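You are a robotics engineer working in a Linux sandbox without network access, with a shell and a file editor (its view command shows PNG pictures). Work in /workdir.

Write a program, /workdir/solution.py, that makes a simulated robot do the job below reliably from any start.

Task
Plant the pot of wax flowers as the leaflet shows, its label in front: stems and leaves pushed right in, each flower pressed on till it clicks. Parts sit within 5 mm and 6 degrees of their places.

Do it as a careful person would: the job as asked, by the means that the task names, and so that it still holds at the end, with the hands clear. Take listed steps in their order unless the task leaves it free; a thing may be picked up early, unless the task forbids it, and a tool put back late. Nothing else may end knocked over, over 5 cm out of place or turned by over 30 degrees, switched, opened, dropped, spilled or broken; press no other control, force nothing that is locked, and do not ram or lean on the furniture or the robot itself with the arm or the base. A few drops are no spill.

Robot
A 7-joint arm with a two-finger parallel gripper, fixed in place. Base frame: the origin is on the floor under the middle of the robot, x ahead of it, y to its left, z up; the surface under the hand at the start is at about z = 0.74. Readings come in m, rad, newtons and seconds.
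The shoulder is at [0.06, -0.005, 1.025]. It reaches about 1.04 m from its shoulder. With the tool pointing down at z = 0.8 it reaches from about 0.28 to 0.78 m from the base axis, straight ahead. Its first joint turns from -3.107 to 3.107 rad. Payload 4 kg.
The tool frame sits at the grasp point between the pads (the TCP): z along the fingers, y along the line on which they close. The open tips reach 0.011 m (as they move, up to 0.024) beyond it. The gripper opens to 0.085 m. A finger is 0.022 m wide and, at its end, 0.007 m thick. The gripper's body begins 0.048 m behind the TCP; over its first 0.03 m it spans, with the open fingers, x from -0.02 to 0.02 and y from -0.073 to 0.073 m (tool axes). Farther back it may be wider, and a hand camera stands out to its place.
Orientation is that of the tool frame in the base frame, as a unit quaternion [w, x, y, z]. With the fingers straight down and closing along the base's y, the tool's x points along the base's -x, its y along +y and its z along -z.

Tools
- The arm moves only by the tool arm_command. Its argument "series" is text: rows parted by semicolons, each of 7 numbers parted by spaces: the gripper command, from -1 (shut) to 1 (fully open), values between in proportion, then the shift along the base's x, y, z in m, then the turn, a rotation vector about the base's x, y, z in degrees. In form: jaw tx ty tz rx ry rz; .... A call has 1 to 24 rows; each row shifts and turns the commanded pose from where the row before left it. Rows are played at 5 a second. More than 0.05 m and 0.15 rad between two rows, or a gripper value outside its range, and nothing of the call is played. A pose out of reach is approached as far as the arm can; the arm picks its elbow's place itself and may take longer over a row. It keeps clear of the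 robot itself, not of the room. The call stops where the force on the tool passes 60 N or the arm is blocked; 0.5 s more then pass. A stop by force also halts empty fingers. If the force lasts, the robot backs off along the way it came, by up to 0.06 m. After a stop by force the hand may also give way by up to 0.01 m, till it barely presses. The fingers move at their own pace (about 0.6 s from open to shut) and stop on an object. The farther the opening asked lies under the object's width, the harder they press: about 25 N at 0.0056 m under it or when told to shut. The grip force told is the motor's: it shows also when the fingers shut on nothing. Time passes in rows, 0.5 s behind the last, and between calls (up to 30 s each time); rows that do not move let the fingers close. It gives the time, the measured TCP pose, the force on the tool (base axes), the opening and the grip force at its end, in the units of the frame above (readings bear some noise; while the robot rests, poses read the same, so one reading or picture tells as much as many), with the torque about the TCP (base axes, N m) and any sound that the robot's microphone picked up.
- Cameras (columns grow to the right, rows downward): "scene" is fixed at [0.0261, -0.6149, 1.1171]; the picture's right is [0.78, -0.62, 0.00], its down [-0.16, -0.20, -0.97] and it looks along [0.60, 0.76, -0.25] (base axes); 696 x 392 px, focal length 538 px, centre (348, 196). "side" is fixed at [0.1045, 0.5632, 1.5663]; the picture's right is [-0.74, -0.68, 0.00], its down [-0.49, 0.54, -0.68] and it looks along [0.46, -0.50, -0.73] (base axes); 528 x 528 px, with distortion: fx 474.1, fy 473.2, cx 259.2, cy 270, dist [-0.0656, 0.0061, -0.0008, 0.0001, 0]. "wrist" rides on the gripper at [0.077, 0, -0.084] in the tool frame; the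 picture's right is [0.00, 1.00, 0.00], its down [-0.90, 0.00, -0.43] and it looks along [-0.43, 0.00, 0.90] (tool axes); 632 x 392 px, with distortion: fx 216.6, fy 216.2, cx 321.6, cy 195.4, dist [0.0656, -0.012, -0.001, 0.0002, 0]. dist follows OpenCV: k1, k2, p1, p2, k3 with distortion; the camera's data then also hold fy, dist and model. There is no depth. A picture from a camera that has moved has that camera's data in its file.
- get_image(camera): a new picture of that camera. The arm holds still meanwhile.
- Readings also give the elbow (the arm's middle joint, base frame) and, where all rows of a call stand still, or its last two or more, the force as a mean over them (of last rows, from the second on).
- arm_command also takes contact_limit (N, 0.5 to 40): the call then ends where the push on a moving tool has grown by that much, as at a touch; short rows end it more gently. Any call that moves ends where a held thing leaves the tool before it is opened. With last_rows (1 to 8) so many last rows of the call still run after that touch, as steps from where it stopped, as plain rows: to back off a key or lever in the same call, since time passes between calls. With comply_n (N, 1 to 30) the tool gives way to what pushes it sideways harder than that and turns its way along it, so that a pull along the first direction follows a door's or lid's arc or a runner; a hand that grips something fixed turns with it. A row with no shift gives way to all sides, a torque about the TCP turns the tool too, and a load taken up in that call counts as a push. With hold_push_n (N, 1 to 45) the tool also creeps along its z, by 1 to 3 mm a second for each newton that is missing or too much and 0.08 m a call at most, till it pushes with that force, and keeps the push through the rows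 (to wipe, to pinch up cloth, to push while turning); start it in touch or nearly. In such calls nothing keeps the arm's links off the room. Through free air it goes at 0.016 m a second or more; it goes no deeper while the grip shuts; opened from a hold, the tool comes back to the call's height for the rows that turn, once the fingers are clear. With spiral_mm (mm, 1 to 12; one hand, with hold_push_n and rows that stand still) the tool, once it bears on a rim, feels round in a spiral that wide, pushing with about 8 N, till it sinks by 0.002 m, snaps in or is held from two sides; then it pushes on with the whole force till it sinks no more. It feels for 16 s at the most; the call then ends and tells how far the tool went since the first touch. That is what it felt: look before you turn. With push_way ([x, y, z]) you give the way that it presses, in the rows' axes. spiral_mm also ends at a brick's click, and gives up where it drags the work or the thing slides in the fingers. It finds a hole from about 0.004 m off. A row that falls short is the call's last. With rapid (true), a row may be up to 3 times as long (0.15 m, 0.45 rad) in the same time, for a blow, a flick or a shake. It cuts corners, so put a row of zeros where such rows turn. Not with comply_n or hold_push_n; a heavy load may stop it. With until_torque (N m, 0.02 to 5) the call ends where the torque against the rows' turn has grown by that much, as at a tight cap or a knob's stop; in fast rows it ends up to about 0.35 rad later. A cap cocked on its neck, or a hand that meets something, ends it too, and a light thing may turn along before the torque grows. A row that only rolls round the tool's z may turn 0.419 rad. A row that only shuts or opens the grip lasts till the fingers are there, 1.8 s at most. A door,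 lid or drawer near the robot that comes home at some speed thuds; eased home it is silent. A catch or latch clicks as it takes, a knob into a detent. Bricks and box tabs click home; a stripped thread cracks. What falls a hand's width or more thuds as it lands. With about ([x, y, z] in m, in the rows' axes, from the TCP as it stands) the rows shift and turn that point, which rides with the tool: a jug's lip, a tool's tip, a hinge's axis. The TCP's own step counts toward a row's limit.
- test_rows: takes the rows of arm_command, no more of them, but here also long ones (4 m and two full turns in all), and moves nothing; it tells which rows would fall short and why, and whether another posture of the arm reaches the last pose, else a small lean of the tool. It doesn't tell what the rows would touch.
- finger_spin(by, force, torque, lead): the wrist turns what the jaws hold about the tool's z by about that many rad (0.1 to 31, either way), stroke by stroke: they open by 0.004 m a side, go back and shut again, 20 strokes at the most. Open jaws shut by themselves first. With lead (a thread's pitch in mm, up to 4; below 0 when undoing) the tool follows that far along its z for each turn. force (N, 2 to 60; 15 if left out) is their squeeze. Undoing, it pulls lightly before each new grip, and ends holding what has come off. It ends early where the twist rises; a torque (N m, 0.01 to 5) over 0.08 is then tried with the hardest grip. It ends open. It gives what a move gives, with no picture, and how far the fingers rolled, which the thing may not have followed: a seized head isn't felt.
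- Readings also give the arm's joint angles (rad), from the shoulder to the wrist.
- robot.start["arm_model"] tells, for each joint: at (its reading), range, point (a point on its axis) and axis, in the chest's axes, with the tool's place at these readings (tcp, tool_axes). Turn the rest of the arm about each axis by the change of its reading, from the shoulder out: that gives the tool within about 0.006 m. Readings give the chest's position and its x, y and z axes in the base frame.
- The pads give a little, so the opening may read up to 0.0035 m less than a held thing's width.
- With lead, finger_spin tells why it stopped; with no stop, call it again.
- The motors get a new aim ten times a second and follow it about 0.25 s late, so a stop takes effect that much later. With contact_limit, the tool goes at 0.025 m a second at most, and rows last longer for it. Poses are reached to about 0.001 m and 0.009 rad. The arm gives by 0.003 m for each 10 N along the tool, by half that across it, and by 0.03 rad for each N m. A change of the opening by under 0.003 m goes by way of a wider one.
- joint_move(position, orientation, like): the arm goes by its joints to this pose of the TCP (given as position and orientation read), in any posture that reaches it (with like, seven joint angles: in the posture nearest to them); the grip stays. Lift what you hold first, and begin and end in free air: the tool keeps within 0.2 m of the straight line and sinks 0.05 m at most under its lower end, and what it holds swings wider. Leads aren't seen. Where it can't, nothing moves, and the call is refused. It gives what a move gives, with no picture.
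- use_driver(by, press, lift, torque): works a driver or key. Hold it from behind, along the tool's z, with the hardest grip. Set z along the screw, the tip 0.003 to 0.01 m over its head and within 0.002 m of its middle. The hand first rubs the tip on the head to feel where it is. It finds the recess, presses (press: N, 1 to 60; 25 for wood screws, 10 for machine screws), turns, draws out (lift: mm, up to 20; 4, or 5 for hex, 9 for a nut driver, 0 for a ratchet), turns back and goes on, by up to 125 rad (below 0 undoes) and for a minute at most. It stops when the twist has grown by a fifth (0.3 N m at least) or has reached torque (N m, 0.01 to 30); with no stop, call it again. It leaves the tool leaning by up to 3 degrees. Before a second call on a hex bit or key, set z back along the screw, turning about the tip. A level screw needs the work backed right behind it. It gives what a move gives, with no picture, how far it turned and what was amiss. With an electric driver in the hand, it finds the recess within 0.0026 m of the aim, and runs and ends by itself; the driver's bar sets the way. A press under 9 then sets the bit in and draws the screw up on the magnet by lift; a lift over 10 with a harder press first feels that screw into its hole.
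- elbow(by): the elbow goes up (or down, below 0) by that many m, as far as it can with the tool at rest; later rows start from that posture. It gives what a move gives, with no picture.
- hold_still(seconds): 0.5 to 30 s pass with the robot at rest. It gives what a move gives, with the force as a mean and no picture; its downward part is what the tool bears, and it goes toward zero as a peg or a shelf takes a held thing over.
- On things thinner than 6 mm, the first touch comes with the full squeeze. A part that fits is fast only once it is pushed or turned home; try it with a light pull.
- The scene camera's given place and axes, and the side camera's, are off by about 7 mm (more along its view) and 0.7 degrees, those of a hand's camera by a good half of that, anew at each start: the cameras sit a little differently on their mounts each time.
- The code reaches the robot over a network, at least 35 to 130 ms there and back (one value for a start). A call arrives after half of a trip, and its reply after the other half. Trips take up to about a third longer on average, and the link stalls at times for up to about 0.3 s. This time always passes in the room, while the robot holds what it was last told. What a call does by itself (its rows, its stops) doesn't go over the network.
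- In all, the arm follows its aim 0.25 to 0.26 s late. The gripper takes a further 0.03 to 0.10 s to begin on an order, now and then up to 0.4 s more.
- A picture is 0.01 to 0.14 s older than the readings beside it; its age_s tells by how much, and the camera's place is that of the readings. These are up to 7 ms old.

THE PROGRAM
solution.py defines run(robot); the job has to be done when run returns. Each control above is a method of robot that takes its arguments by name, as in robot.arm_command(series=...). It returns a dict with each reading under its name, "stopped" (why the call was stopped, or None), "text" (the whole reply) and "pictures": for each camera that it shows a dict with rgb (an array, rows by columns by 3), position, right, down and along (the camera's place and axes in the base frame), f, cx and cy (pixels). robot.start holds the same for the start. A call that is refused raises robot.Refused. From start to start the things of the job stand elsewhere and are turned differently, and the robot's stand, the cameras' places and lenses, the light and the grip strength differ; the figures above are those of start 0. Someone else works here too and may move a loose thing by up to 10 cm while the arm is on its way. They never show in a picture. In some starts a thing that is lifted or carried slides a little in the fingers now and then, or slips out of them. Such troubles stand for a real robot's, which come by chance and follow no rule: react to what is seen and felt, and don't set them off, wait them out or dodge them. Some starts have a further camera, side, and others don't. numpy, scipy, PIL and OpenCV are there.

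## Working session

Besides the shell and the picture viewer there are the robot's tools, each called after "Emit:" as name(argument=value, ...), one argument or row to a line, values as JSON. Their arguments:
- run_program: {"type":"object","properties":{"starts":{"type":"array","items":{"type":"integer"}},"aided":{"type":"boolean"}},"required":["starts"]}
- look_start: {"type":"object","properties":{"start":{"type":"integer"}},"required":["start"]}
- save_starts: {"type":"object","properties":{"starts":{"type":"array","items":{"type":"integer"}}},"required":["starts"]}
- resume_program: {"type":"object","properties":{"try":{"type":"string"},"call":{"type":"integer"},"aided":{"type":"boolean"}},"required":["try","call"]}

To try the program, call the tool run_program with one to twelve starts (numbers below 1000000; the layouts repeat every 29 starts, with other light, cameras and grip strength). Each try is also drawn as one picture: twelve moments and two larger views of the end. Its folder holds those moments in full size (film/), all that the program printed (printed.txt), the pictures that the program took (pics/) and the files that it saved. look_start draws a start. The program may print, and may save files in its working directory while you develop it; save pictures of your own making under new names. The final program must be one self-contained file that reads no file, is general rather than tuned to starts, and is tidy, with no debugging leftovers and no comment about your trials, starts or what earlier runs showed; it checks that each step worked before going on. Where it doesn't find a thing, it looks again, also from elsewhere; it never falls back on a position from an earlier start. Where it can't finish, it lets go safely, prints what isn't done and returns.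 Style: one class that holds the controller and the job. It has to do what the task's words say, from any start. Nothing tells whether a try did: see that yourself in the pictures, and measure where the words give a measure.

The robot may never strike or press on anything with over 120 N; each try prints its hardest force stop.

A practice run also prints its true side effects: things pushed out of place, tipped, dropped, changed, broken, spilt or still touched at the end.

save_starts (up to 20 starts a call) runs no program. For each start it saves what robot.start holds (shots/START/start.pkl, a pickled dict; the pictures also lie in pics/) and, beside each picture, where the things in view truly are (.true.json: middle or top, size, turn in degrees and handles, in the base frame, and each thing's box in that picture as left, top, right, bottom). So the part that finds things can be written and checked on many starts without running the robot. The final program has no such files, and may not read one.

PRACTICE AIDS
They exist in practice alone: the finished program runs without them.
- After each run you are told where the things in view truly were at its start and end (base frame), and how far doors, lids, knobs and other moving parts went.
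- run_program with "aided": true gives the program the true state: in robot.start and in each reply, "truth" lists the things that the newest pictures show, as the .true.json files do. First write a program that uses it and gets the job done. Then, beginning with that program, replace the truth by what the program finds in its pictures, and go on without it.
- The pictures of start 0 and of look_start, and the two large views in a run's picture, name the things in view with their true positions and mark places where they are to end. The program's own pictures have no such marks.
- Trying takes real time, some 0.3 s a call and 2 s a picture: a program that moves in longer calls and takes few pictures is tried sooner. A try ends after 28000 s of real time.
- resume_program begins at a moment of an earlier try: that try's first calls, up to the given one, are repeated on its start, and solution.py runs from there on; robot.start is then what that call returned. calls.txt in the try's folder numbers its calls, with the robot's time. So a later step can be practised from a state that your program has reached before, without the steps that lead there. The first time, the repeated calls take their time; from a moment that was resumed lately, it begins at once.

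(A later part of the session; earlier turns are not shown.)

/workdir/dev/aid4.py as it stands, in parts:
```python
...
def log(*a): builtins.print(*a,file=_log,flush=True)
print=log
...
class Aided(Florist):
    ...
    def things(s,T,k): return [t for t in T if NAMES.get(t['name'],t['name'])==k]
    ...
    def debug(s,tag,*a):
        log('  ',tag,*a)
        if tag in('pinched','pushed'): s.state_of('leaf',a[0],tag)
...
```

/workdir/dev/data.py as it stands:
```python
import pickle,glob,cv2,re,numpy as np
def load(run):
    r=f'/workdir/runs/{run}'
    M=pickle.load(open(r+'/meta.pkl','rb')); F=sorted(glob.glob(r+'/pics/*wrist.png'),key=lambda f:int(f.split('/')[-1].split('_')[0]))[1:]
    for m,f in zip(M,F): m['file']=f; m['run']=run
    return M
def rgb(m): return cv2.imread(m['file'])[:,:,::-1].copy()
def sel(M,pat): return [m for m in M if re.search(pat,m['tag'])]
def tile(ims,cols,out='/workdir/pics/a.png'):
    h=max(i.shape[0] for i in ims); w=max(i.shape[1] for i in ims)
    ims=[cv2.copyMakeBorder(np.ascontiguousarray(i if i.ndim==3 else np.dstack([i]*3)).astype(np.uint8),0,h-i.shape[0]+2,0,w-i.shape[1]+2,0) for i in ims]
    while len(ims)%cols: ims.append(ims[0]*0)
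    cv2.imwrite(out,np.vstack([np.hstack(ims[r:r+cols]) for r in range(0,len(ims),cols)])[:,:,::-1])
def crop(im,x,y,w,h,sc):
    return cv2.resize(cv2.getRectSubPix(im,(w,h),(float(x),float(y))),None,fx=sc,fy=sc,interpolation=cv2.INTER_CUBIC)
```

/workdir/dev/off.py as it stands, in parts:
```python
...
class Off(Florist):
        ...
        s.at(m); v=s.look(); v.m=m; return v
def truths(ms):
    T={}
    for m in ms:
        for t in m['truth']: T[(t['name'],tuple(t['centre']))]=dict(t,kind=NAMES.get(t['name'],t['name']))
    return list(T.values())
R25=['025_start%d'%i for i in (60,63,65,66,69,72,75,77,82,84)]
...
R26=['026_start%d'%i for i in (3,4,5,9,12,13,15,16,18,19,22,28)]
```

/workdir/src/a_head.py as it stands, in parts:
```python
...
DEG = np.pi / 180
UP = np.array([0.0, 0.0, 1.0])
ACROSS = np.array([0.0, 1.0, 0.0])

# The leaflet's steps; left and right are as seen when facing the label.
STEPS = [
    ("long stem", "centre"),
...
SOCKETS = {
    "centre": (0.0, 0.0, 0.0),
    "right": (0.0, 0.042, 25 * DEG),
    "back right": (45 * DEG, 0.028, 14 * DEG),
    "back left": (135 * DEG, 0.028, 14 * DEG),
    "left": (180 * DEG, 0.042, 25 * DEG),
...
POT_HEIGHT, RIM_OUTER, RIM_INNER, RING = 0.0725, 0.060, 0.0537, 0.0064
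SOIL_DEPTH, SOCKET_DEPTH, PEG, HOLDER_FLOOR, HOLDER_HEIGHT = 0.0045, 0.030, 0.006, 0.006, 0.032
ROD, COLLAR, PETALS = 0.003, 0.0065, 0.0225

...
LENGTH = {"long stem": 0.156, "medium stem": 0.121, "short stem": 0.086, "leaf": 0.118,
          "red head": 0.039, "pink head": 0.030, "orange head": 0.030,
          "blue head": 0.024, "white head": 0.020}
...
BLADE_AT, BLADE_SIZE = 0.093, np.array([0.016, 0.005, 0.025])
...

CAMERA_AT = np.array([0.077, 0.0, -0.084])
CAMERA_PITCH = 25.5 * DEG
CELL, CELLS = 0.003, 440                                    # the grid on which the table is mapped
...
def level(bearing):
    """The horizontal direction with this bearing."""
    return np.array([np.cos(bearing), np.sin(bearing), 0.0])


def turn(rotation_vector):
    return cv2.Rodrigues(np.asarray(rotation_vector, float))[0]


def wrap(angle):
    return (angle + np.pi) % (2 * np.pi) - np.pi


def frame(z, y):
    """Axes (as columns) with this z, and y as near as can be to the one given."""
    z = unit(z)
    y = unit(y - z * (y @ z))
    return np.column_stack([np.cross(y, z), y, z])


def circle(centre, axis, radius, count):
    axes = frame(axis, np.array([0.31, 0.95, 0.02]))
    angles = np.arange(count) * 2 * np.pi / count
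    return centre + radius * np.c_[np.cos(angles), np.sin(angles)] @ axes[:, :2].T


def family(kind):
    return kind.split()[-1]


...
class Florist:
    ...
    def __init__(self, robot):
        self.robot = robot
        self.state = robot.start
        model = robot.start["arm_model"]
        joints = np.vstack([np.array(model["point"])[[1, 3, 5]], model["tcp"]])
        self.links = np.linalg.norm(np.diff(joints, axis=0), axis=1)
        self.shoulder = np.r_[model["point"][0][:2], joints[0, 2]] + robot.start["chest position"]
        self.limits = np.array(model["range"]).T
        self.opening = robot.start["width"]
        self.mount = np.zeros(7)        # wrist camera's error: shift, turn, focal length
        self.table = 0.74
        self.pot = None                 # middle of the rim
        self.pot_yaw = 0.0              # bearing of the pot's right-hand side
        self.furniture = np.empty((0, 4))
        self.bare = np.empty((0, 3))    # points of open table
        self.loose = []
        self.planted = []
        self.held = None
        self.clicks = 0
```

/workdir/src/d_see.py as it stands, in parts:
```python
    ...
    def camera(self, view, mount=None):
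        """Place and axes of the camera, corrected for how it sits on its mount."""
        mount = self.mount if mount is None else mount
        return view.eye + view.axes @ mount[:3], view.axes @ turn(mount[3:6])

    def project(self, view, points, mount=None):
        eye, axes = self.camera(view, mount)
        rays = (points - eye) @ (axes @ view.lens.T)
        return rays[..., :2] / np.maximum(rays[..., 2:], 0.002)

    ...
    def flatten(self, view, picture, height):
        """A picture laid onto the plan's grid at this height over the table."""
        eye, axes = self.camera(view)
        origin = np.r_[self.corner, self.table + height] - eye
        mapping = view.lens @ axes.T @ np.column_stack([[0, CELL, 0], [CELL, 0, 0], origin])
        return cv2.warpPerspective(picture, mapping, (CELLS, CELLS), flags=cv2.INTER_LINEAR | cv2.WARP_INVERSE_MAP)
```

View /workdir/pics/a.png

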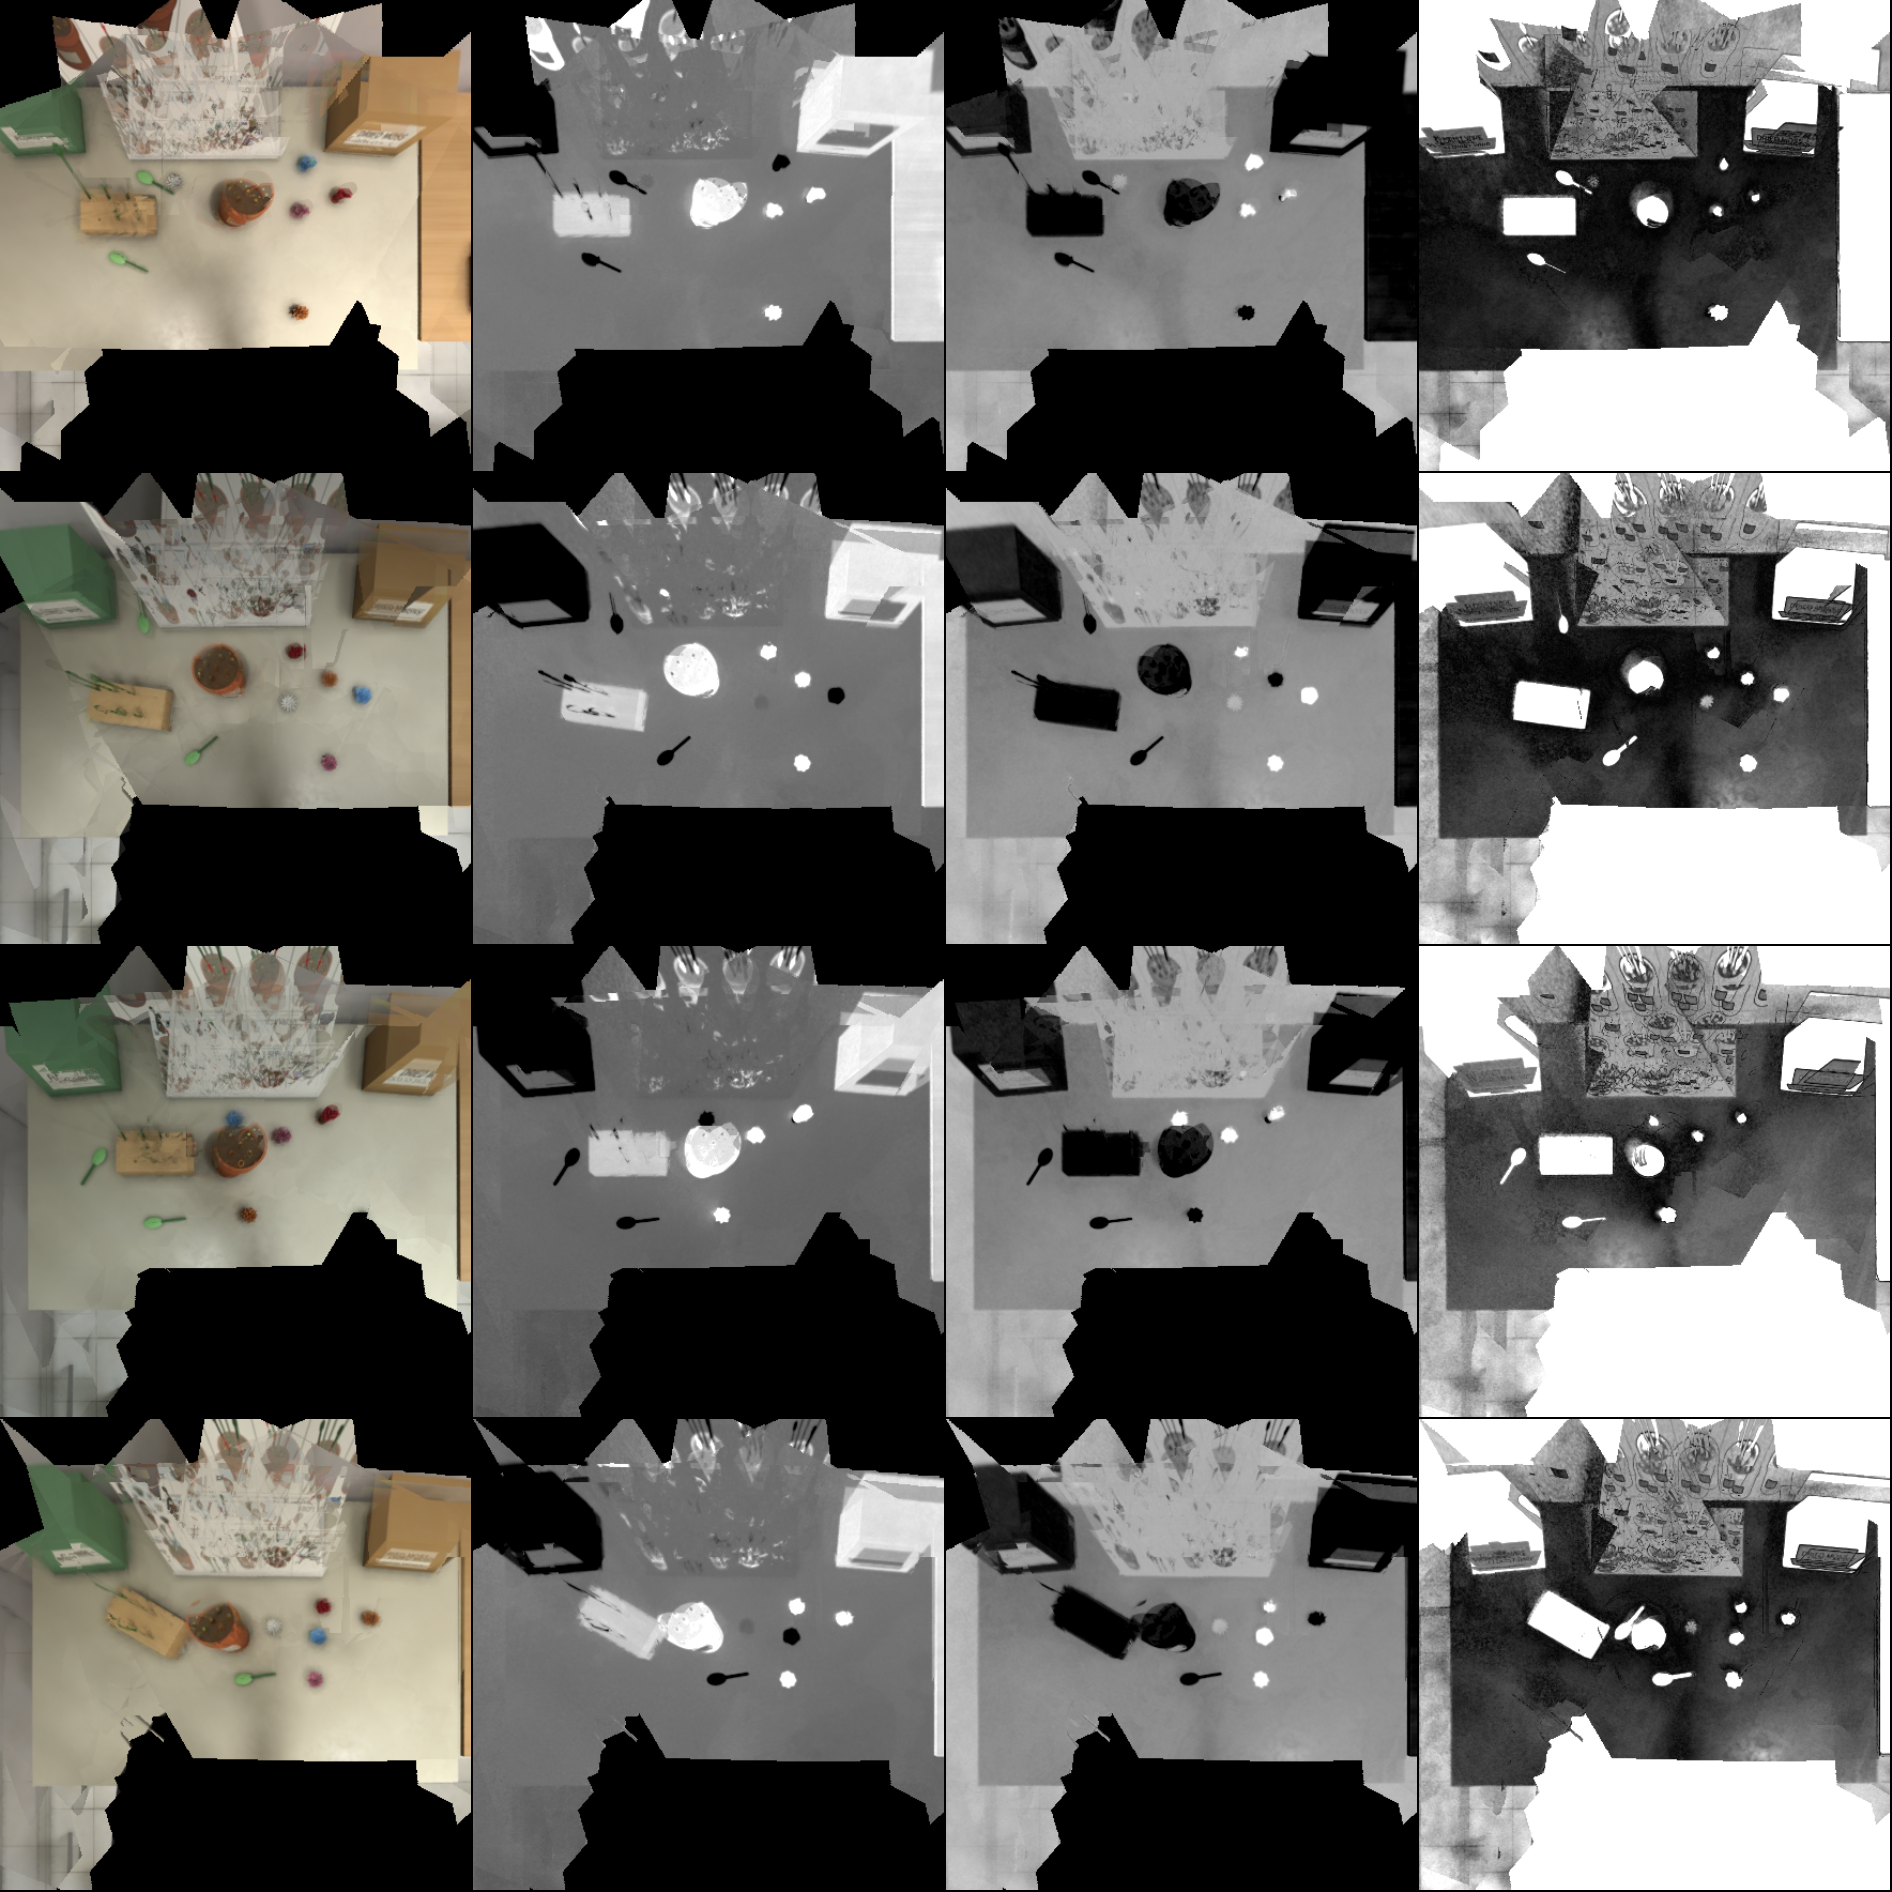

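```bash
cd /workdir; python3 - <<'E'
s=open('/workdir/src/a_head.py').read()
s=s.replace('CAMERA_AT =','''# Hue and strength of each colour, in the plane of log(red / green) and log(blue / green).
TINTS = {"red head": (9 * DEG, 1.4), "pink head": (27 * DEG, 0.55), "orange head": (-45 * DEG, 0.67),
         "blue head": (138 * DEG, 0.58), "clay": (-33 * DEG, 0.6)}

CAMERA_AT =''',1)
s=s.replace("        self.table = 0.74\n","        self.white = np.full(3, 150.0)  # colour of the table\n        self.corner = None              # of the grid\n        self.table = 0.74\n")
s=s.replace("np.zeros(7)        # wrist camera's error: shift, turn, focal length","np.zeros(6)        # wrist camera's error: shift and turn")
s=s.replace('''def family(kind)''','''def ramp(values, low, high):
    """0 at low, 1 at high, and even in between."""
    return np.clip((values - low) / (high - low), 0, 1)


def blur(picture, sigma):
    return cv2.GaussianBlur(picture, (0, 0), sigma)


def disc(radius):
    """A round kernel on the grid."""
    reach = int(radius / CELL)
    return (np.hypot(*np.mgrid[-reach:reach + 1, -reach:reach + 1]) * CELL <= radius).astype(np.uint8)


def sample(picture, pixels):
    """A picture's values at these pixels; 0 outside it."""
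    return map_coordinates(picture, [pixels[..., 1], pixels[..., 0]], order=1, output=np.float32)


def family(kind)''',1)
open('/workdir/src/a_head.py','w').write(s)
E
cat >> src/d_see.py <<'E'

    def shade(self, view, name):
        """How strongly each pixel shows a colour or a pattern."""
        if name not in view.maps:
            red, green, blue = cv2.split((view.rgb / self.white + 0.03).astype(np.float32))
            tint = np.log(red / green) + 1j * np.log(blue / green)
            light = np.log(red + green + blue)
            if name in TINTS:
                hue, strength = TINTS[name]
                off = np.abs(np.angle(tint * np.exp(-1j * hue)))
                shade = (ramp(off, 24 * DEG, 12 * DEG) * ramp(np.abs(tint) / strength, 0.3, 0.65)
                         * ramp(np.abs(tint) / strength, 2.2, 1.7))
            elif name == "white head":
                grain = blur(np.minimum(np.abs(light - blur(light, 2)), 0.12) * ramp(np.abs(tint), 0.2, 0.13), 2)
                shade = ramp(grain, 0.012, 0.035) * ramp(blur(np.clip(tint.imag, -0.05, 0.1), 2), 0.0, 0.03)
            else:
                shade = {"green": (green - np.maximum(red, blue)) / (0.25 * green + 0.08),
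                         "rim": (red - (green + blue) / 2) / 0.3, "light": light / 0.4,
                         "soil": ramp(light, 0.5, 0.2) * ramp(tint.real, 0.05, 0.15),
                         "coloured": ramp(np.abs(tint), 0.1, 0.2), "table": ramp(np.abs(tint), 0.075, 0.055)}[name]
            view.maps[name] = shade.astype(np.float32)
        return view.maps[name]

    def consensus(self, views, pictures, height):
        """The mean of the views' pictures on the grid at this height, and how many views see each cell."""
        total, count = sum(self.flatten(view, cv2.merge([picture * view.free, view.free.astype(np.float32)]), height)
                           for view, picture in zip(views, pictures)).transpose(2, 0, 1)
        return total / np.maximum(count, 1.5), count

    def plan_of(self, views, name, height):
        return self.consensus(views, [self.shade(view, name) for view in views], height)[0]

    def on_grid(self, cells, height):
        """The points that belong to these cells, at this height over the table."""
        cells = np.asarray(cells)
        return np.concatenate([self.corner + cells * CELL, np.full(cells.shape[:-1] + (1,), self.table + height)], -1)
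E
cat > /tmp/v.py <<'E'
exec(open('dev/off.py').read())
ims=[]
for r in ['026_start3','025_start65']:
    M=load(r); S=sel(M,'^survey' if '026' in r else 'resurvey'); s=Off(); V=[s.view(m) for m in S]
    px=np.vstack([v.rgb[v.free>0][::7] for v in V[:4]]); s.white=np.median(px[:,1])*np.median(px/np.maximum(px[:,1:2],1),0); print(s.white)
    v=V[5 if '026' in r else 1]; ims+=[v.rgb]+[s.shade(v,n).clip(0,1)*255*(v.free*.7+.3) for n in ('white head','green','orange head','pink head','soil')]
tile(ims,3)
E
python3 -W ignore /tmp/v.py 2>&1 | head -30
```

```text
[183.5487 172.5365 150.7934]
[162.7481 156.0807 143.0064]
```

View /workdir/pics/a.png

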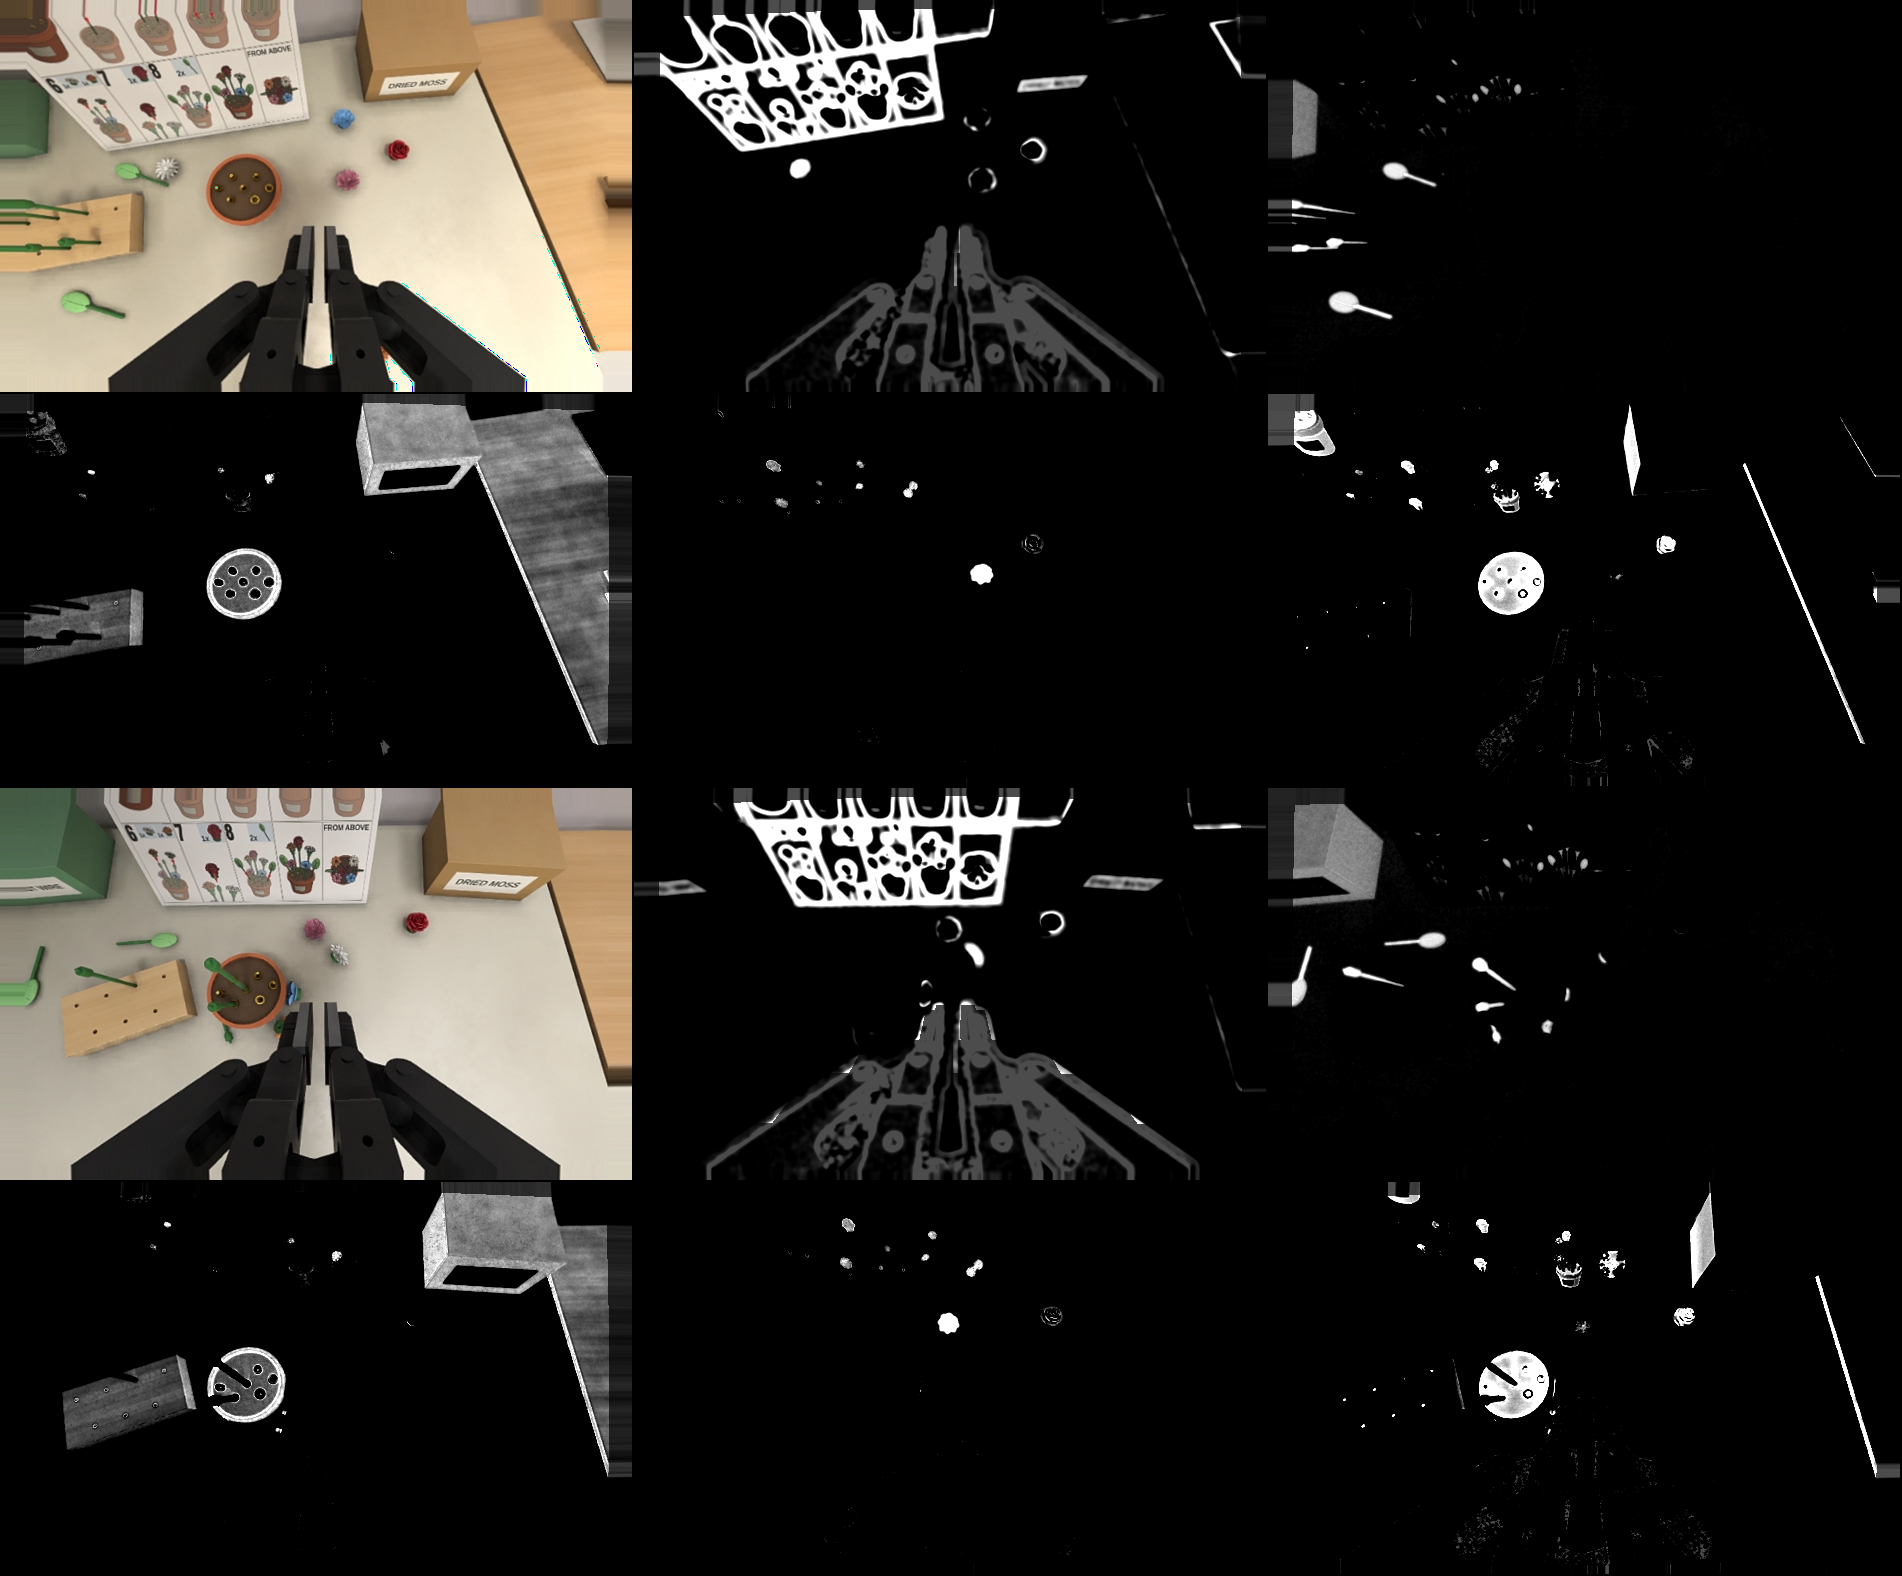

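```bash
cd /workdir; cat > /tmp/v.py <<'E'
exec(open('dev/off.py').read())
ims=[]
for r in ['026_start3','026_start12']:
    M=load(r); S=sel(M,'^survey'); s=Off(); V=[s.view(m) for m in S[:4]]
    px=np.vstack([v.rgb[v.free>0][::7] for v in V[:4]]); s.white=np.median(px[:,1])*np.median(px/np.maximum(px[:,1:2],1),0); print(s.white)
    v=s.view(sel(M,'cal')[0]); c=v.rgb/s.white+0.03
    for im in (v.rgb,np.log(c[...,1]/c[...,2])*200,s.shade(v,'light')*60+100,s.shade(v,'rim')*200): ims.append(crop(im.clip(0,255).astype(np.float32),320,188,156,136,3).clip(0,255))
M=load('024_start32'); s=Off()
for i,x,y in ((13,322,250),(12,322,200),(67,322,180),(128,322,170)): ims.append(crop(s.view(M[i]).rgb*1.5,x,y,78,68,6).clip(0,255))
tile(ims,4)
E
python3 -W ignore /tmp/v.py 2>&1 | head -30
```

```text
[183.5487 172.5365 150.7934]
[149.9002 148.99   132.5366]
```

View /workdir/pics/a.png

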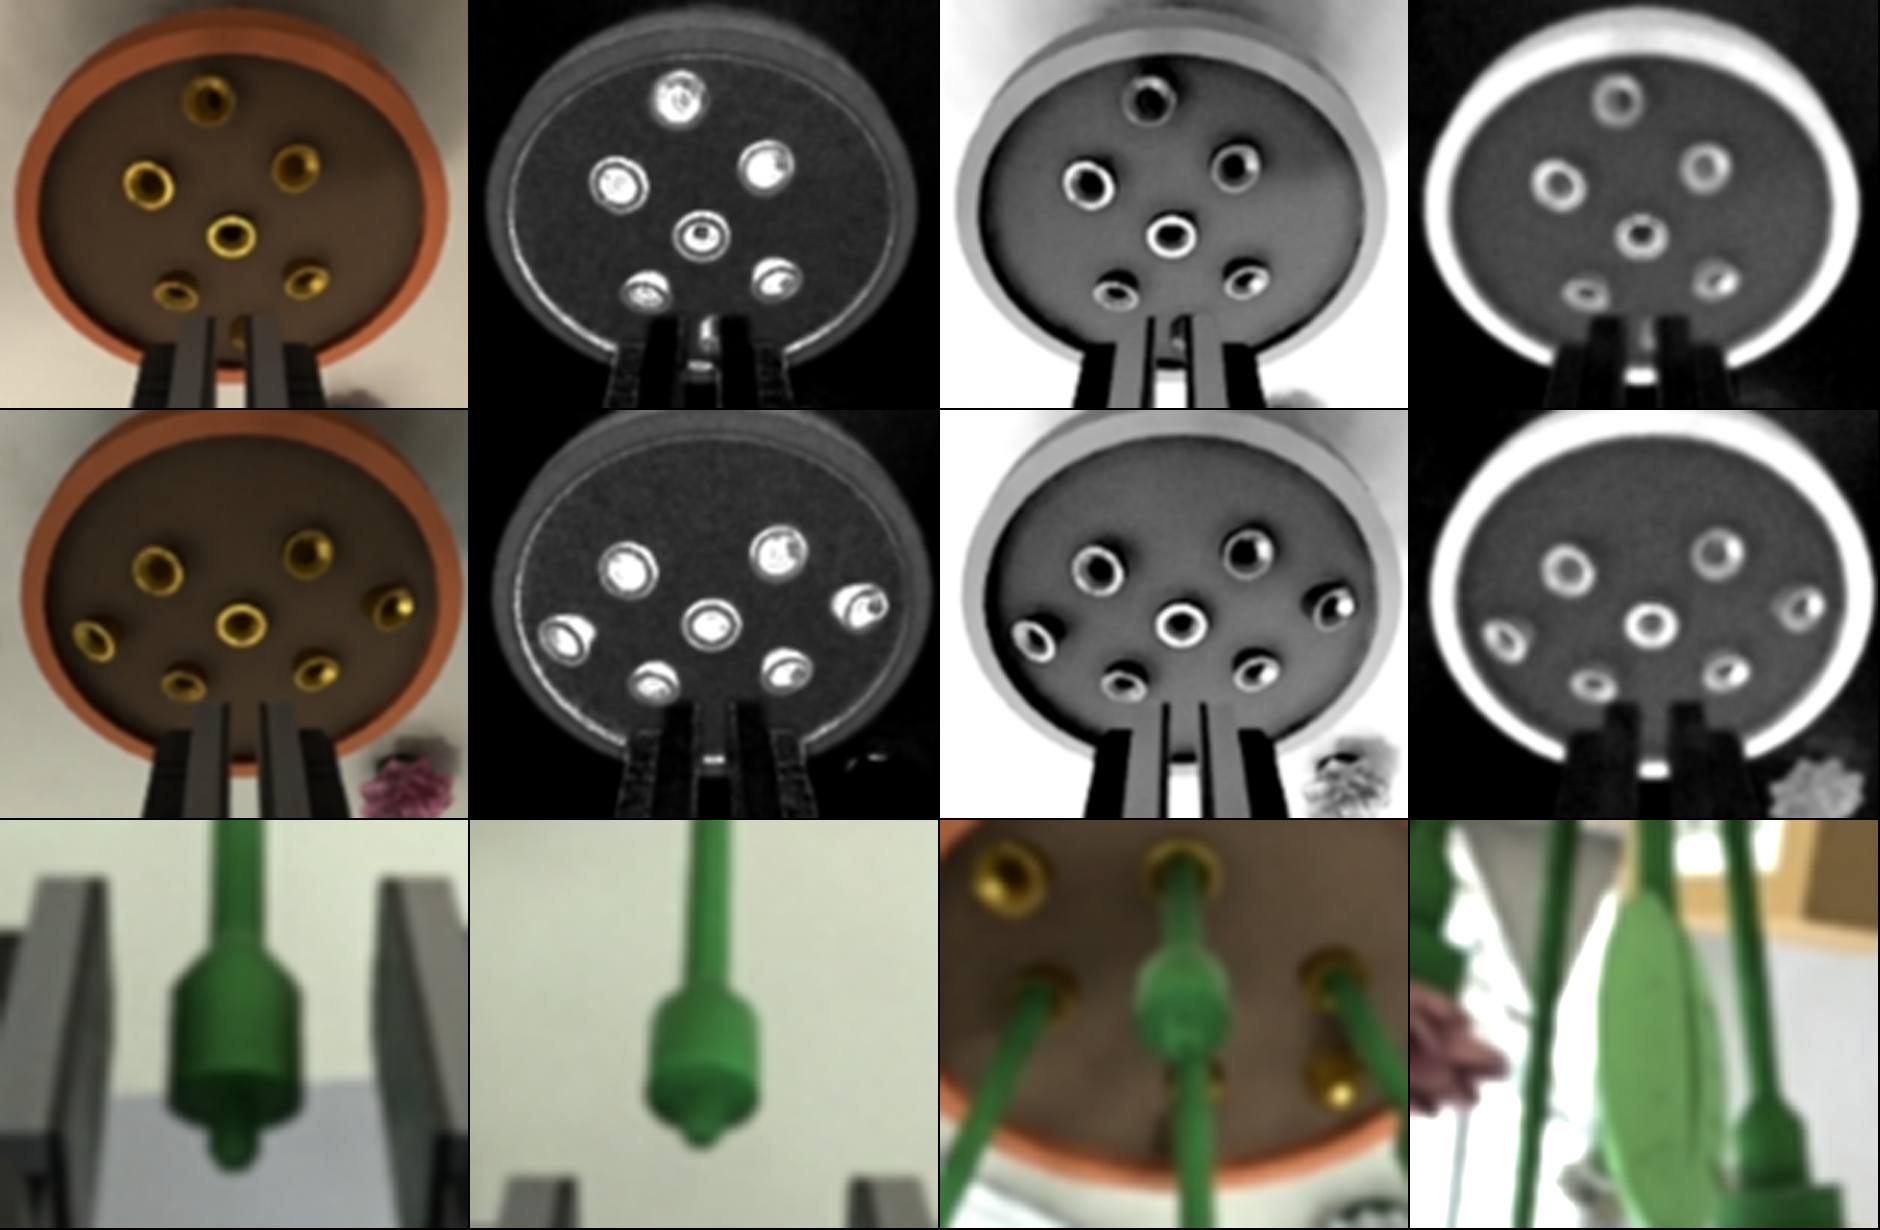

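```bash
cd /workdir; cat >> src/d_see.py <<'E'

    # ------------------------------------------------------------------ outlines

    @staticmethod
    def piece(shade, points, slack=0.0004, sign=1, facing=0):
        """A convex piece of a body that stands out in a shade; its edge is true to within slack.

        With facing, only the edge toward (+1) or away from (-1) the camera shows.
        """
        return SimpleNamespace(shade=shade, points=np.vstack(points), slack=slack, sign=sign, facing=facing)

    def part_body(self, kind, foot, axis, across=None, hidden=0.0):
        """A part as convex pieces, less the length that is hidden at its foot."""
        def turned(*profile):
            return [circle(UP * along, UP, radius, 20) for along, radius in profile]

        length = LENGTH[kind]
        if family(kind) == "head":
            pieces = [self.piece("green", turned((0.0, BASE), (BASE_HEIGHT, BASE))),
                      self.piece(kind, turned(*PETAL_SHAPE[kind]), slack=0.002)]
        elif kind == "leaf":
            blade = [circle(np.zeros(3), way, 1.0, 24) * BLADE_SIZE + UP * BLADE_AT for way in np.eye(3)]
            pieces = [self.piece("green", turned((hidden, ROD), (BLADE_AT, ROD))),
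                      self.piece("green", blade, slack=0.0008)]
        else:
            top = length - PEG
            pieces = [self.piece("green", turned((hidden, ROD), (top, ROD))),
                      self.piece("green", turned((top - 0.019, ROD), (top - 0.012, COLLAR), (top, COLLAR))),
                      self.piece("green", turned((top, 0.0024), (length, 0.002)))]
        if across is None:
            across = UP if abs(axis[2]) < 0.9 else ACROSS
        return SimpleNamespace(pieces=pieces, place=foot, axes=frame(axis, across), solid=True)

    def pot_body(self, place, yaw, rings=True):
        """The edges of the pot's rim and of its sockets' rings."""
        pieces = [self.piece("rim", [circle(np.zeros(3), UP, RIM_OUTER, 90)], facing=-1),
                  self.piece("rim", [circle(np.zeros(3), UP, RIM_INNER, 90)], sign=-1, facing=1)]
        for bearing, distance, tilt in SOCKETS.values() if rings else ():
            axis = level(bearing) * np.sin(tilt) + UP * np.cos(tilt)
            pieces.append(self.piece("rim", [circle(level(bearing) * distance, axis, RING, 20)]))
        return SimpleNamespace(pieces=pieces, place=place, axes=turn(UP * yaw), solid=False)

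    def outline(self, view, body):
        """For each piece, the visible stretch of the body's outline: points, pixels, outward normals."""
        eye = (self.camera(view)[0] - body.place) @ body.axes
        hulls = []
        for piece in body.pieces:
            pixels = self.project(view, body.place + piece.points @ body.axes.T)
            order = cv2.convexHull(pixels.astype(np.float32), returnPoints=False)[:, 0]
            sides = pixels[np.roll(order, -1)] - pixels[order]
            lengths = np.linalg.norm(sides, axis=1) + 1e-9
            hulls.append((piece, piece.points[order], pixels[order], sides[:, ::-1] * [1, -1] / lengths[:, None],
                          lengths, np.linalg.norm(piece.points.mean(0) - eye)))
        for piece, corners, _, normals, lengths, distance in hulls:
            steps = np.arange(0, lengths.sum(), max(1.5, lengths.sum() / 160))
            side, share = np.divmod(np.interp(steps, np.r_[0, np.cumsum(lengths)], np.arange(len(lengths) + 1)), 1)
            side = side.astype(int)
            points = corners[side] + share[:, None] * (np.roll(corners, -1, 0) - corners)[side]
            pixels = self.project(view, body.place + points @ body.axes.T)
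            shown = (sample(view.free, pixels) > 0.99) & (piece.facing * (points * (eye - points))[:, :2].sum(1) > -5e-4)
            for other, _, vertices, outward, _, other_distance in hulls if body.solid else ():
                if other is not piece and (other.shade == piece.shade or other_distance < distance):
                    shown &= (pixels @ outward.T - (vertices * outward).sum(1)).max(1) > 1
            if shown.any():
                yield piece, points[shown], pixels[shown], normals[side[shown]], view.lens[0, 0] / distance

    def contrast(self, views, body):
        """How much stronger its shades are just inside a body's outline than outside, from -1 to 1."""
        steps = []
        for view in views:
            for piece, _, pixels, normals, scale in self.outline(view, body):
                shade, span = self.shade(view, piece.shade), normals * (1 + piece.slack * scale)
                steps.append(piece.sign * np.tanh(2 * (sample(shade, pixels - span) - sample(shade, pixels + span))))
        steps = np.concatenate(steps + [np.zeros(10)])
        return steps.mean()

    def edges(self, view, body, reach):
        """Seeks each outline point's edge within reach pixels: points, normals, edge pixels, precision."""
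        for piece, points, pixels, normals, scale in self.outline(view, body):
            slack = 0.4 + piece.slack * scale
            offsets = np.arange(-reach - 2 * slack, reach + 2 * slack, 0.25)
            line, span = pixels[:, None] + offsets[:, None] * normals[:, None], normals[:, None] * (0.4 + slack / 2)
            shade = self.shade(view, piece.shade)
            steps = piece.sign * (sample(shade, line - span) - sample(shade, line + span))
            best = (steps * (1 - 0.4 * (offsets / offsets[0]) ** 2)).argmax(1).clip(1, len(offsets) - 2)
            before, peak, after = (steps[np.arange(len(best)), best + k] for k in (-1, 0, 1))
            shift = offsets[best] + 0.125 * np.clip((after - before) / np.maximum(2 * peak - before - after, 1e-3), -4, 4)
            yield (points, normals, pixels + shift[:, None] * normals, np.full(len(best), slack),
                   ramp(peak, 0.05, 0.15) * (best > 1) * (best < len(offsets) - 2))

    def align(self, views, body, moves, reaches=(5, 2.5, 1.5, 1)):
        """Moves a body till its outline lies on the views' edges; gives the share of it that does.

        Each row of moves is a likely error: a shift, a turn and, optionally, a change of the mount.
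        """
        moves = np.array([np.r_[move, np.zeros(12 - len(move))] for move in moves])
        start, values = (body.place, body.axes, self.mount), np.zeros(len(moves))

        def posed(amounts):
            change = amounts @ moves
            return start[0] + change[:3], turn(change[3:6]) @ start[1], start[2] + change[6:]

        def misses(amounts):
            place, axes, mount = posed(amounts)
            return np.concatenate([((self.project(view, place + points @ axes.T, mount) - pixels) * normals).sum(1) / slack
                                   for view, (points, normals, pixels, slack, _) in found])

        for reach in reaches:
            found = [(view, list(self.edges(view, body, reach))) for view in views]
            found = [(view, [np.concatenate(column) for column in zip(*rows)]) for view, rows in found if rows]
            if not found:
                return 0.0
            sure = np.concatenate([columns[4] for _, columns in found])
            miss = misses(values)
            slopes = np.column_stack([misses(values + 0.01 * step) - miss for step in np.eye(len(values))]) / 0.01
            change = np.zeros(len(values))
            for width in np.geomspace(2 * reach, 0.8, 8):
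                weighted = slopes.T * 0.25 * sure / (1 + ((miss + slopes @ change) / width) ** 2) ** 2
                change = -np.linalg.solve(weighted @ slopes + np.eye(len(values)), weighted @ miss + values)
            values = values + change
            body.place, body.axes, self.mount = posed(values)
        return (sure * (np.abs(misses(values)) < 1.5)).sum() / (len(sure) + 5)

    def without(self, view, things):
        """A view in which these spheres are masked."""
        free = view.free.copy()
        eye, axes = self.camera(view)
        depths = (things[:, :3] - eye) @ axes[:, 2]
        for pixel, radius, depth in zip(self.project(view, things[:, :3]), things[:, 3], depths):
            if depth > 0.01:
                cv2.circle(free, np.round(pixel).astype(int).tolist(), int(2.5 + radius * view.lens[0, 0] / depth), 0, -1)
        return SimpleNamespace(**{**vars(view), "free": free})

    # ------------------------------------------------------------------- the pot

    def spot_pot(self, views):
        """Where a dark disc with a clay rim shows best on the grid, or None."""
        def mean(plan, inner, outer):
            kernel = disc(outer).astype(np.float32)
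            cv2.circle(kernel, (len(kernel) // 2,) * 2, int(inner / CELL), 0, -1)
            return cv2.filter2D(plan, -1, kernel / kernel.sum())

        soil, clay = (self.plan_of(views, name, POT_HEIGHT) for name in ("soil", "clay"))
        score = (mean(soil, 0, 0.05) - mean(soil, 0.066, 0.08)) * (mean(clay, 0.052, 0.06) - mean(clay, 0.066, 0.08) / 2)
        cell = np.unravel_index(score.argmax(), score.shape)
        self.debug("pot score", score.max(), np.where(np.hypot(*(np.mgrid[:CELLS, :CELLS] - np.reshape(cell, (2, 1, 1)))) > 25, score, 0).max())
        return self.on_grid(cell, POT_HEIGHT) if score.max() > 0.1 else None
E
python3 - <<'E'
s=open('/workdir/src/a_head.py').read()
s=s.replace('ROD, COLLAR, PETALS = 0.003, 0.0065, 0.0225','''ROD, COLLAR, PETALS, BASE, BASE_HEIGHT = 0.003, 0.0065, 0.0225, 0.012, 0.009
# The petals of each head: distances from its foot, with their radius there.
PETAL_SHAPE = {"red head": ((0.009, 0.013), (0.02, 0.02), (0.03, 0.02), (0.038, 0.012)),
               "pink head": ((0.009, 0.014), (0.018, 0.022), (0.024, 0.017), (0.029, 0.006)),
               "orange head": ((0.009, 0.014), (0.018, 0.02), (0.024, 0.015), (0.029, 0.005)),
               "blue head": ((0.009, 0.014), (0.018, 0.021), (0.021, 0.019), (0.023, 0.005)),
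               "white head": ((0.009, 0.014), (0.014, 0.021), (0.017, 0.019), (0.02, 0.005))}''')
s=s.replace('ACROSS = np.array([0.0, 1.0, 0.0])\n','ACROSS = np.array([0.0, 1.0, 0.0])\nSHIFTS, TURNS = np.eye(12)[:3], np.eye(12)[3:6]\nMOUNT_ERRORS = np.eye(12)[6:] * np.repeat([[0.004], [0.007]], 3, axis=0)\n')
open('/workdir/src/a_head.py','w').write(s)
s=open('/workdir/dev/off.py').read()
s=s.replace("def truths","""    def debug(s,*a): s.dbg=a
    def prep(s,S):
        V=[s.view(m) for m in S]; pot=[t for t in truths(S) if 'clay' in t['name']][0]; s.tp=np.r_[pot['centre'][:2],0.8125]; s.ty=pot['yaw']*DEG
        s.corner=(s.shoulder+level(s.outward(s.tp))*0.5)[:2]-CELL*CELLS/2
        px=np.vstack([v.rgb[v.free>0][::7] for v in V[:4]]); s.white=np.median(px[:,1])*np.median(px/np.maximum(px[:,1:2],1),0)
        return V
    def draw(s,v,bodies,half=(60,50),sc=4,at=None,gain=1.):
        c=s.project(v,at if at is not None else bodies[0].place+bodies[0].axes@np.vstack([p.points for p in bodies[0].pieces]).mean(0)).round()+.5
        im=np.ascontiguousarray(crop(v.rgb*gain,*c,2*half[0],2*half[1],sc).clip(0,255).astype(np.uint8))
        for b in bodies:
            for pc,_,px,_,_ in s.outline(v,b):
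                for q in (px-c+half)*sc-.5: cv2.circle(im,q.round().astype(int).tolist(),1,(255,0,255) if pc.shade=='green' else (0,255,255),-1)
        return im
def truths""")
open('/workdir/dev/off.py','w').write(s)
E
cat > /tmp/v.py <<'E'
exec(open('dev/off.py').read())
ims=[]
for r in R26+R25[:4]:
    t0=time.time(); M=load(r); S=sel(M,'^survey'); s=Off(); V=s.prep(S)
    s.spot_pot(V[:4]); d0=s.dbg; p=s.spot_pot(V); e0=(p-s.tp)*1000
    b=s.pot_body(p,0,False); a=s.align(V,b,[*SHIFTS*0.005,*MOUNT_ERRORS])
    ys=np.arange(0,180,4)*DEG; sc=[s.contrast(V,s.pot_body(b.place,y)) for y in ys]; y=ys[np.argmax(sc)]
    b=s.pot_body(b.place,y); a2=s.align(V,b,[*SHIFTS*0.005,TURNS[2]*0.05,*MOUNT_ERRORS]); m1=s.mount.copy(); e1=(b.place-s.tp)*1000
    C=[s.view(m) for m in sel(M,'cal')[:4]]; each=[s.align([v],s.pot_body(b.place,y),SHIFTS*0.003) for v in C]
    a3=s.align(V+C,b,[*SHIFTS*0.005,TURNS[2]*0.05,*MOUNT_ERRORS])
    print(r[4:],np.round(d0[1:]+s.dbg[1:],2),e0.round(1)[:2],'%.2f %.2f %.2f'%(a,a2,a3),np.round(each,2),e1.round(1),((b.place-s.tp)*1000).round(1),'yaw %.1f'%(wrap(2*(np.arctan2(b.axes[1,0],b.axes[0,0])-s.ty))/2/DEG),(m1*1000).round(1),(s.mount*1000).round(1),'%.1fs'%(time.time()-t0))
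    if len(ims)<8: ims+=[s.draw(C[0],[b],(78,68),3),s.draw(V[5],[b],(47,41),5)]
tile(ims,4)
E
python3 -W ignore /tmp/v.py 2>&1 | head -30
```

```text
start3 [0.64 0.02 0.66 0.03] [-2.7 -0.4] 0.99 0.82 0.83 [0.82 0.8  0.85 0.84] [-0.5 -0.3  0.4] [-0.4 -0.6  0.1] yaw 0.1 [ 2.  -3.2 -2.3 -0.7 -0.2  1.7] [ 1.6 -3.3 -2.1 -0.9  0.6  2. ] 1.2s
start4 [0.37 0.08 0.31 0.05] [-1.8 -1.2] 0.99 0.80 0.79 [0.8  0.76 0.79 0.81] [-0.9 -0.9  1. ] [-0.7 -0.4  1. ] yaw -1.0 [ 2.5 -2.7  4.5  3.3  1.8  1.2] [ 0.9 -2.   4.6  5.4  3.8  0. ] 1.2s
start5 [0.69 0.03 0.37 0.02] [-4.4 -5.4] 0.99 0.83 0.86 [0.91 0.88 0.9  0.92] [-0.2  0.8  0.6] [-0.4  0.7  1.1] yaw -0.1 [ 2.4  5.4 -5.7  1.9  1.5  2.7] [ 2.3  5.8 -6.2  2.8  1.6  2.8] 1.2s
start9 [0.6  0.02 0.5  0.05] [-3.3 -0.8] 0.99 0.80 0.81 [0.81 0.85 0.82 0.86] [ 0.1 -0.9  0.4] [-0.2 -0.4  0.7] yaw -0.0 [-2.6  2.2 -0.4 -1.8 -1.6 -0.8] [-3.9  3.7 -0.9  1.4 -0.1 -1.3] 1.2s
start12 [0.61 0.02 0.67 0.03] [0.9 0.7] 1.00 0.84 0.87 [0.82 0.85 0.87 0.8 ] [-0.6  0.9  0.5] [-0.6  0.8  0.8] yaw 0.1 [-0.4  2.3  0.5  1.3 -1.   3.5] [-0.9  2.4  0.1  1.7 -0.1  3.3] 1.2s
start13 [0.   0.   0.66 0.01] [ 0.8 -1.8] 0.99 0.79 0.84 [0.85 0.84 0.82 0.86] [2.5 1.2 1.8] [0.7 0.2 1.3] yaw 0.4 [-0.1 -3.3 -3.4 -3.  -2.3 -1.1] [-0.5  0.5 -2.8  2.  -1.4 -0.7] 1.1s
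start15 [0.81 0.   0.46 0.02] [-2.9 -6.2] 0.99 0.84 0.86 [0.88 0.84 0.85 0.87] [0.4 1.1 1.3] [0.4 0.8 1.5] yaw -0.3 [ 2.2  3.  -6.8  3.7  5.1  1.5] [ 2.4  3.9 -7.1  6.   5.1  1.7] 1.2s
start16 [0.03 0.02 0.61 0.04] [-1.6 -1.5] 0.99 0.81 0.82 [0.81 0.76 0.77 0.84] [ 1.6 -0.5  0.4] [ 0.9 -0.2  0.7] yaw 0.3 [ 0.5 -3.1 -4.2  0.   1.2 -4.2] [-0.3 -2.2 -4.6  1.4  1.5 -5.1] 1.1s
start18 [0.45 0.05 0.37 0.08] [-2.1  1.5] 0.98 0.81 0.81 [0.83 0.85 0.82 0.81] [-0.7 -1.9  1.2] [-0.6 -0.9  1.2] yaw -0.4 [ 3.  -1.7 -2.8 -5.1  7.3  0.6] [ 1.2 -0.  -2.7 -0.8  9.3 -0.7] 1.2s
start19 [0.21 0.02 0.64 0.02] [-0.9 -0.5] 1.00 0.84 0.87 [0.88 0.9  0.92 0.87] [ 0.1 -0.1  0.4] [-0.   0.4  0.6] yaw -0.2 [ 2.8  0.8 -3.2  2.3 -3.3 -3.9] [ 2.1  1.3 -3.6  3.9 -2.9 -4.8] 1.2s
start22 [0.01 0.   0.68 0.02] [-1.8  1.7] 0.99 0.81 0.86 [0.86 0.85 0.85 0.83] [ 0.3 -1.   0.7] [-0.5 -0.6  0.3] yaw 0.7 [ 1.3  3.5 -0.2  8.5  0.6  3.6] [ 0.2  5.   0.  11.2  1.2  2.3] 1.1s
start28 [0.78 0.06 0.64 0.05] [-0.9  2.7] 1.00 0.80 0.84 [0.87 0.87 0.89 0.86] [-0.1  1.1  0.2] [-0.5  0.6  1. ] yaw 0.4 [ 0.   1.8  0.2 -0.4  3.2  4.3] [-0.   2.7 -0.7  1.4  3.6  4.8] 1.2s
start60 [0.65 0.01 0.56 0.02] [5.8 4.2] 1.00 0.80 0.84 [0.83 0.82 0.78 0.84] [ 1.6 -0.7  0.4] [ 0.2 -0.1  1. ] yaw 0.1 [  1.7   0.9  -2.8 -10.8   7.4  -0.8] [ 0.3  2.4 -3.2 -9.5  8.1 -2.4] 1.0s
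start63 [0.61 0.01 0.49 0.04] [1.6 3.6] 0.99 0.82 0.86 [0.92 0.85 0.91 0.93] [0.5 0.9 0.6] [0.3 0.6 1.3] yaw -0.3 [ 2.4  1.2 -3.6 -7.1 -0.9  1. ] [ 2.3  2.2 -4.7 -4.6  0.   1.5] 1.0s
start65 [0.59 0.01 0.56 0.04] [4.2 4. ] 0.99 0.85 0.89 [0.91 0.92 0.88 0.92] [ 0.3 -2.   0. ] [-0.5 -0.2  0.6] yaw -0.2 [ 4.2  4.3  8.2 -1.2 -1.8 10.6] [ 2.   5.   7.5 -0.  -1.8  6.9] 1.0s
start66 [0.59 0.02 0.55 0.01] [3.8 2.1] 0.99 0.81 0.82 [0.74 0.83 0.78 0.81] [1.6 0.3 1.6] [ 0.7 -0.   1. ] yaw -0.1 [ 0.8  2.8  8.8  3.9 -1.8  5. ] [ 0.7  4.3  9.5  5.7 -1.   5.5] 1.0s
```

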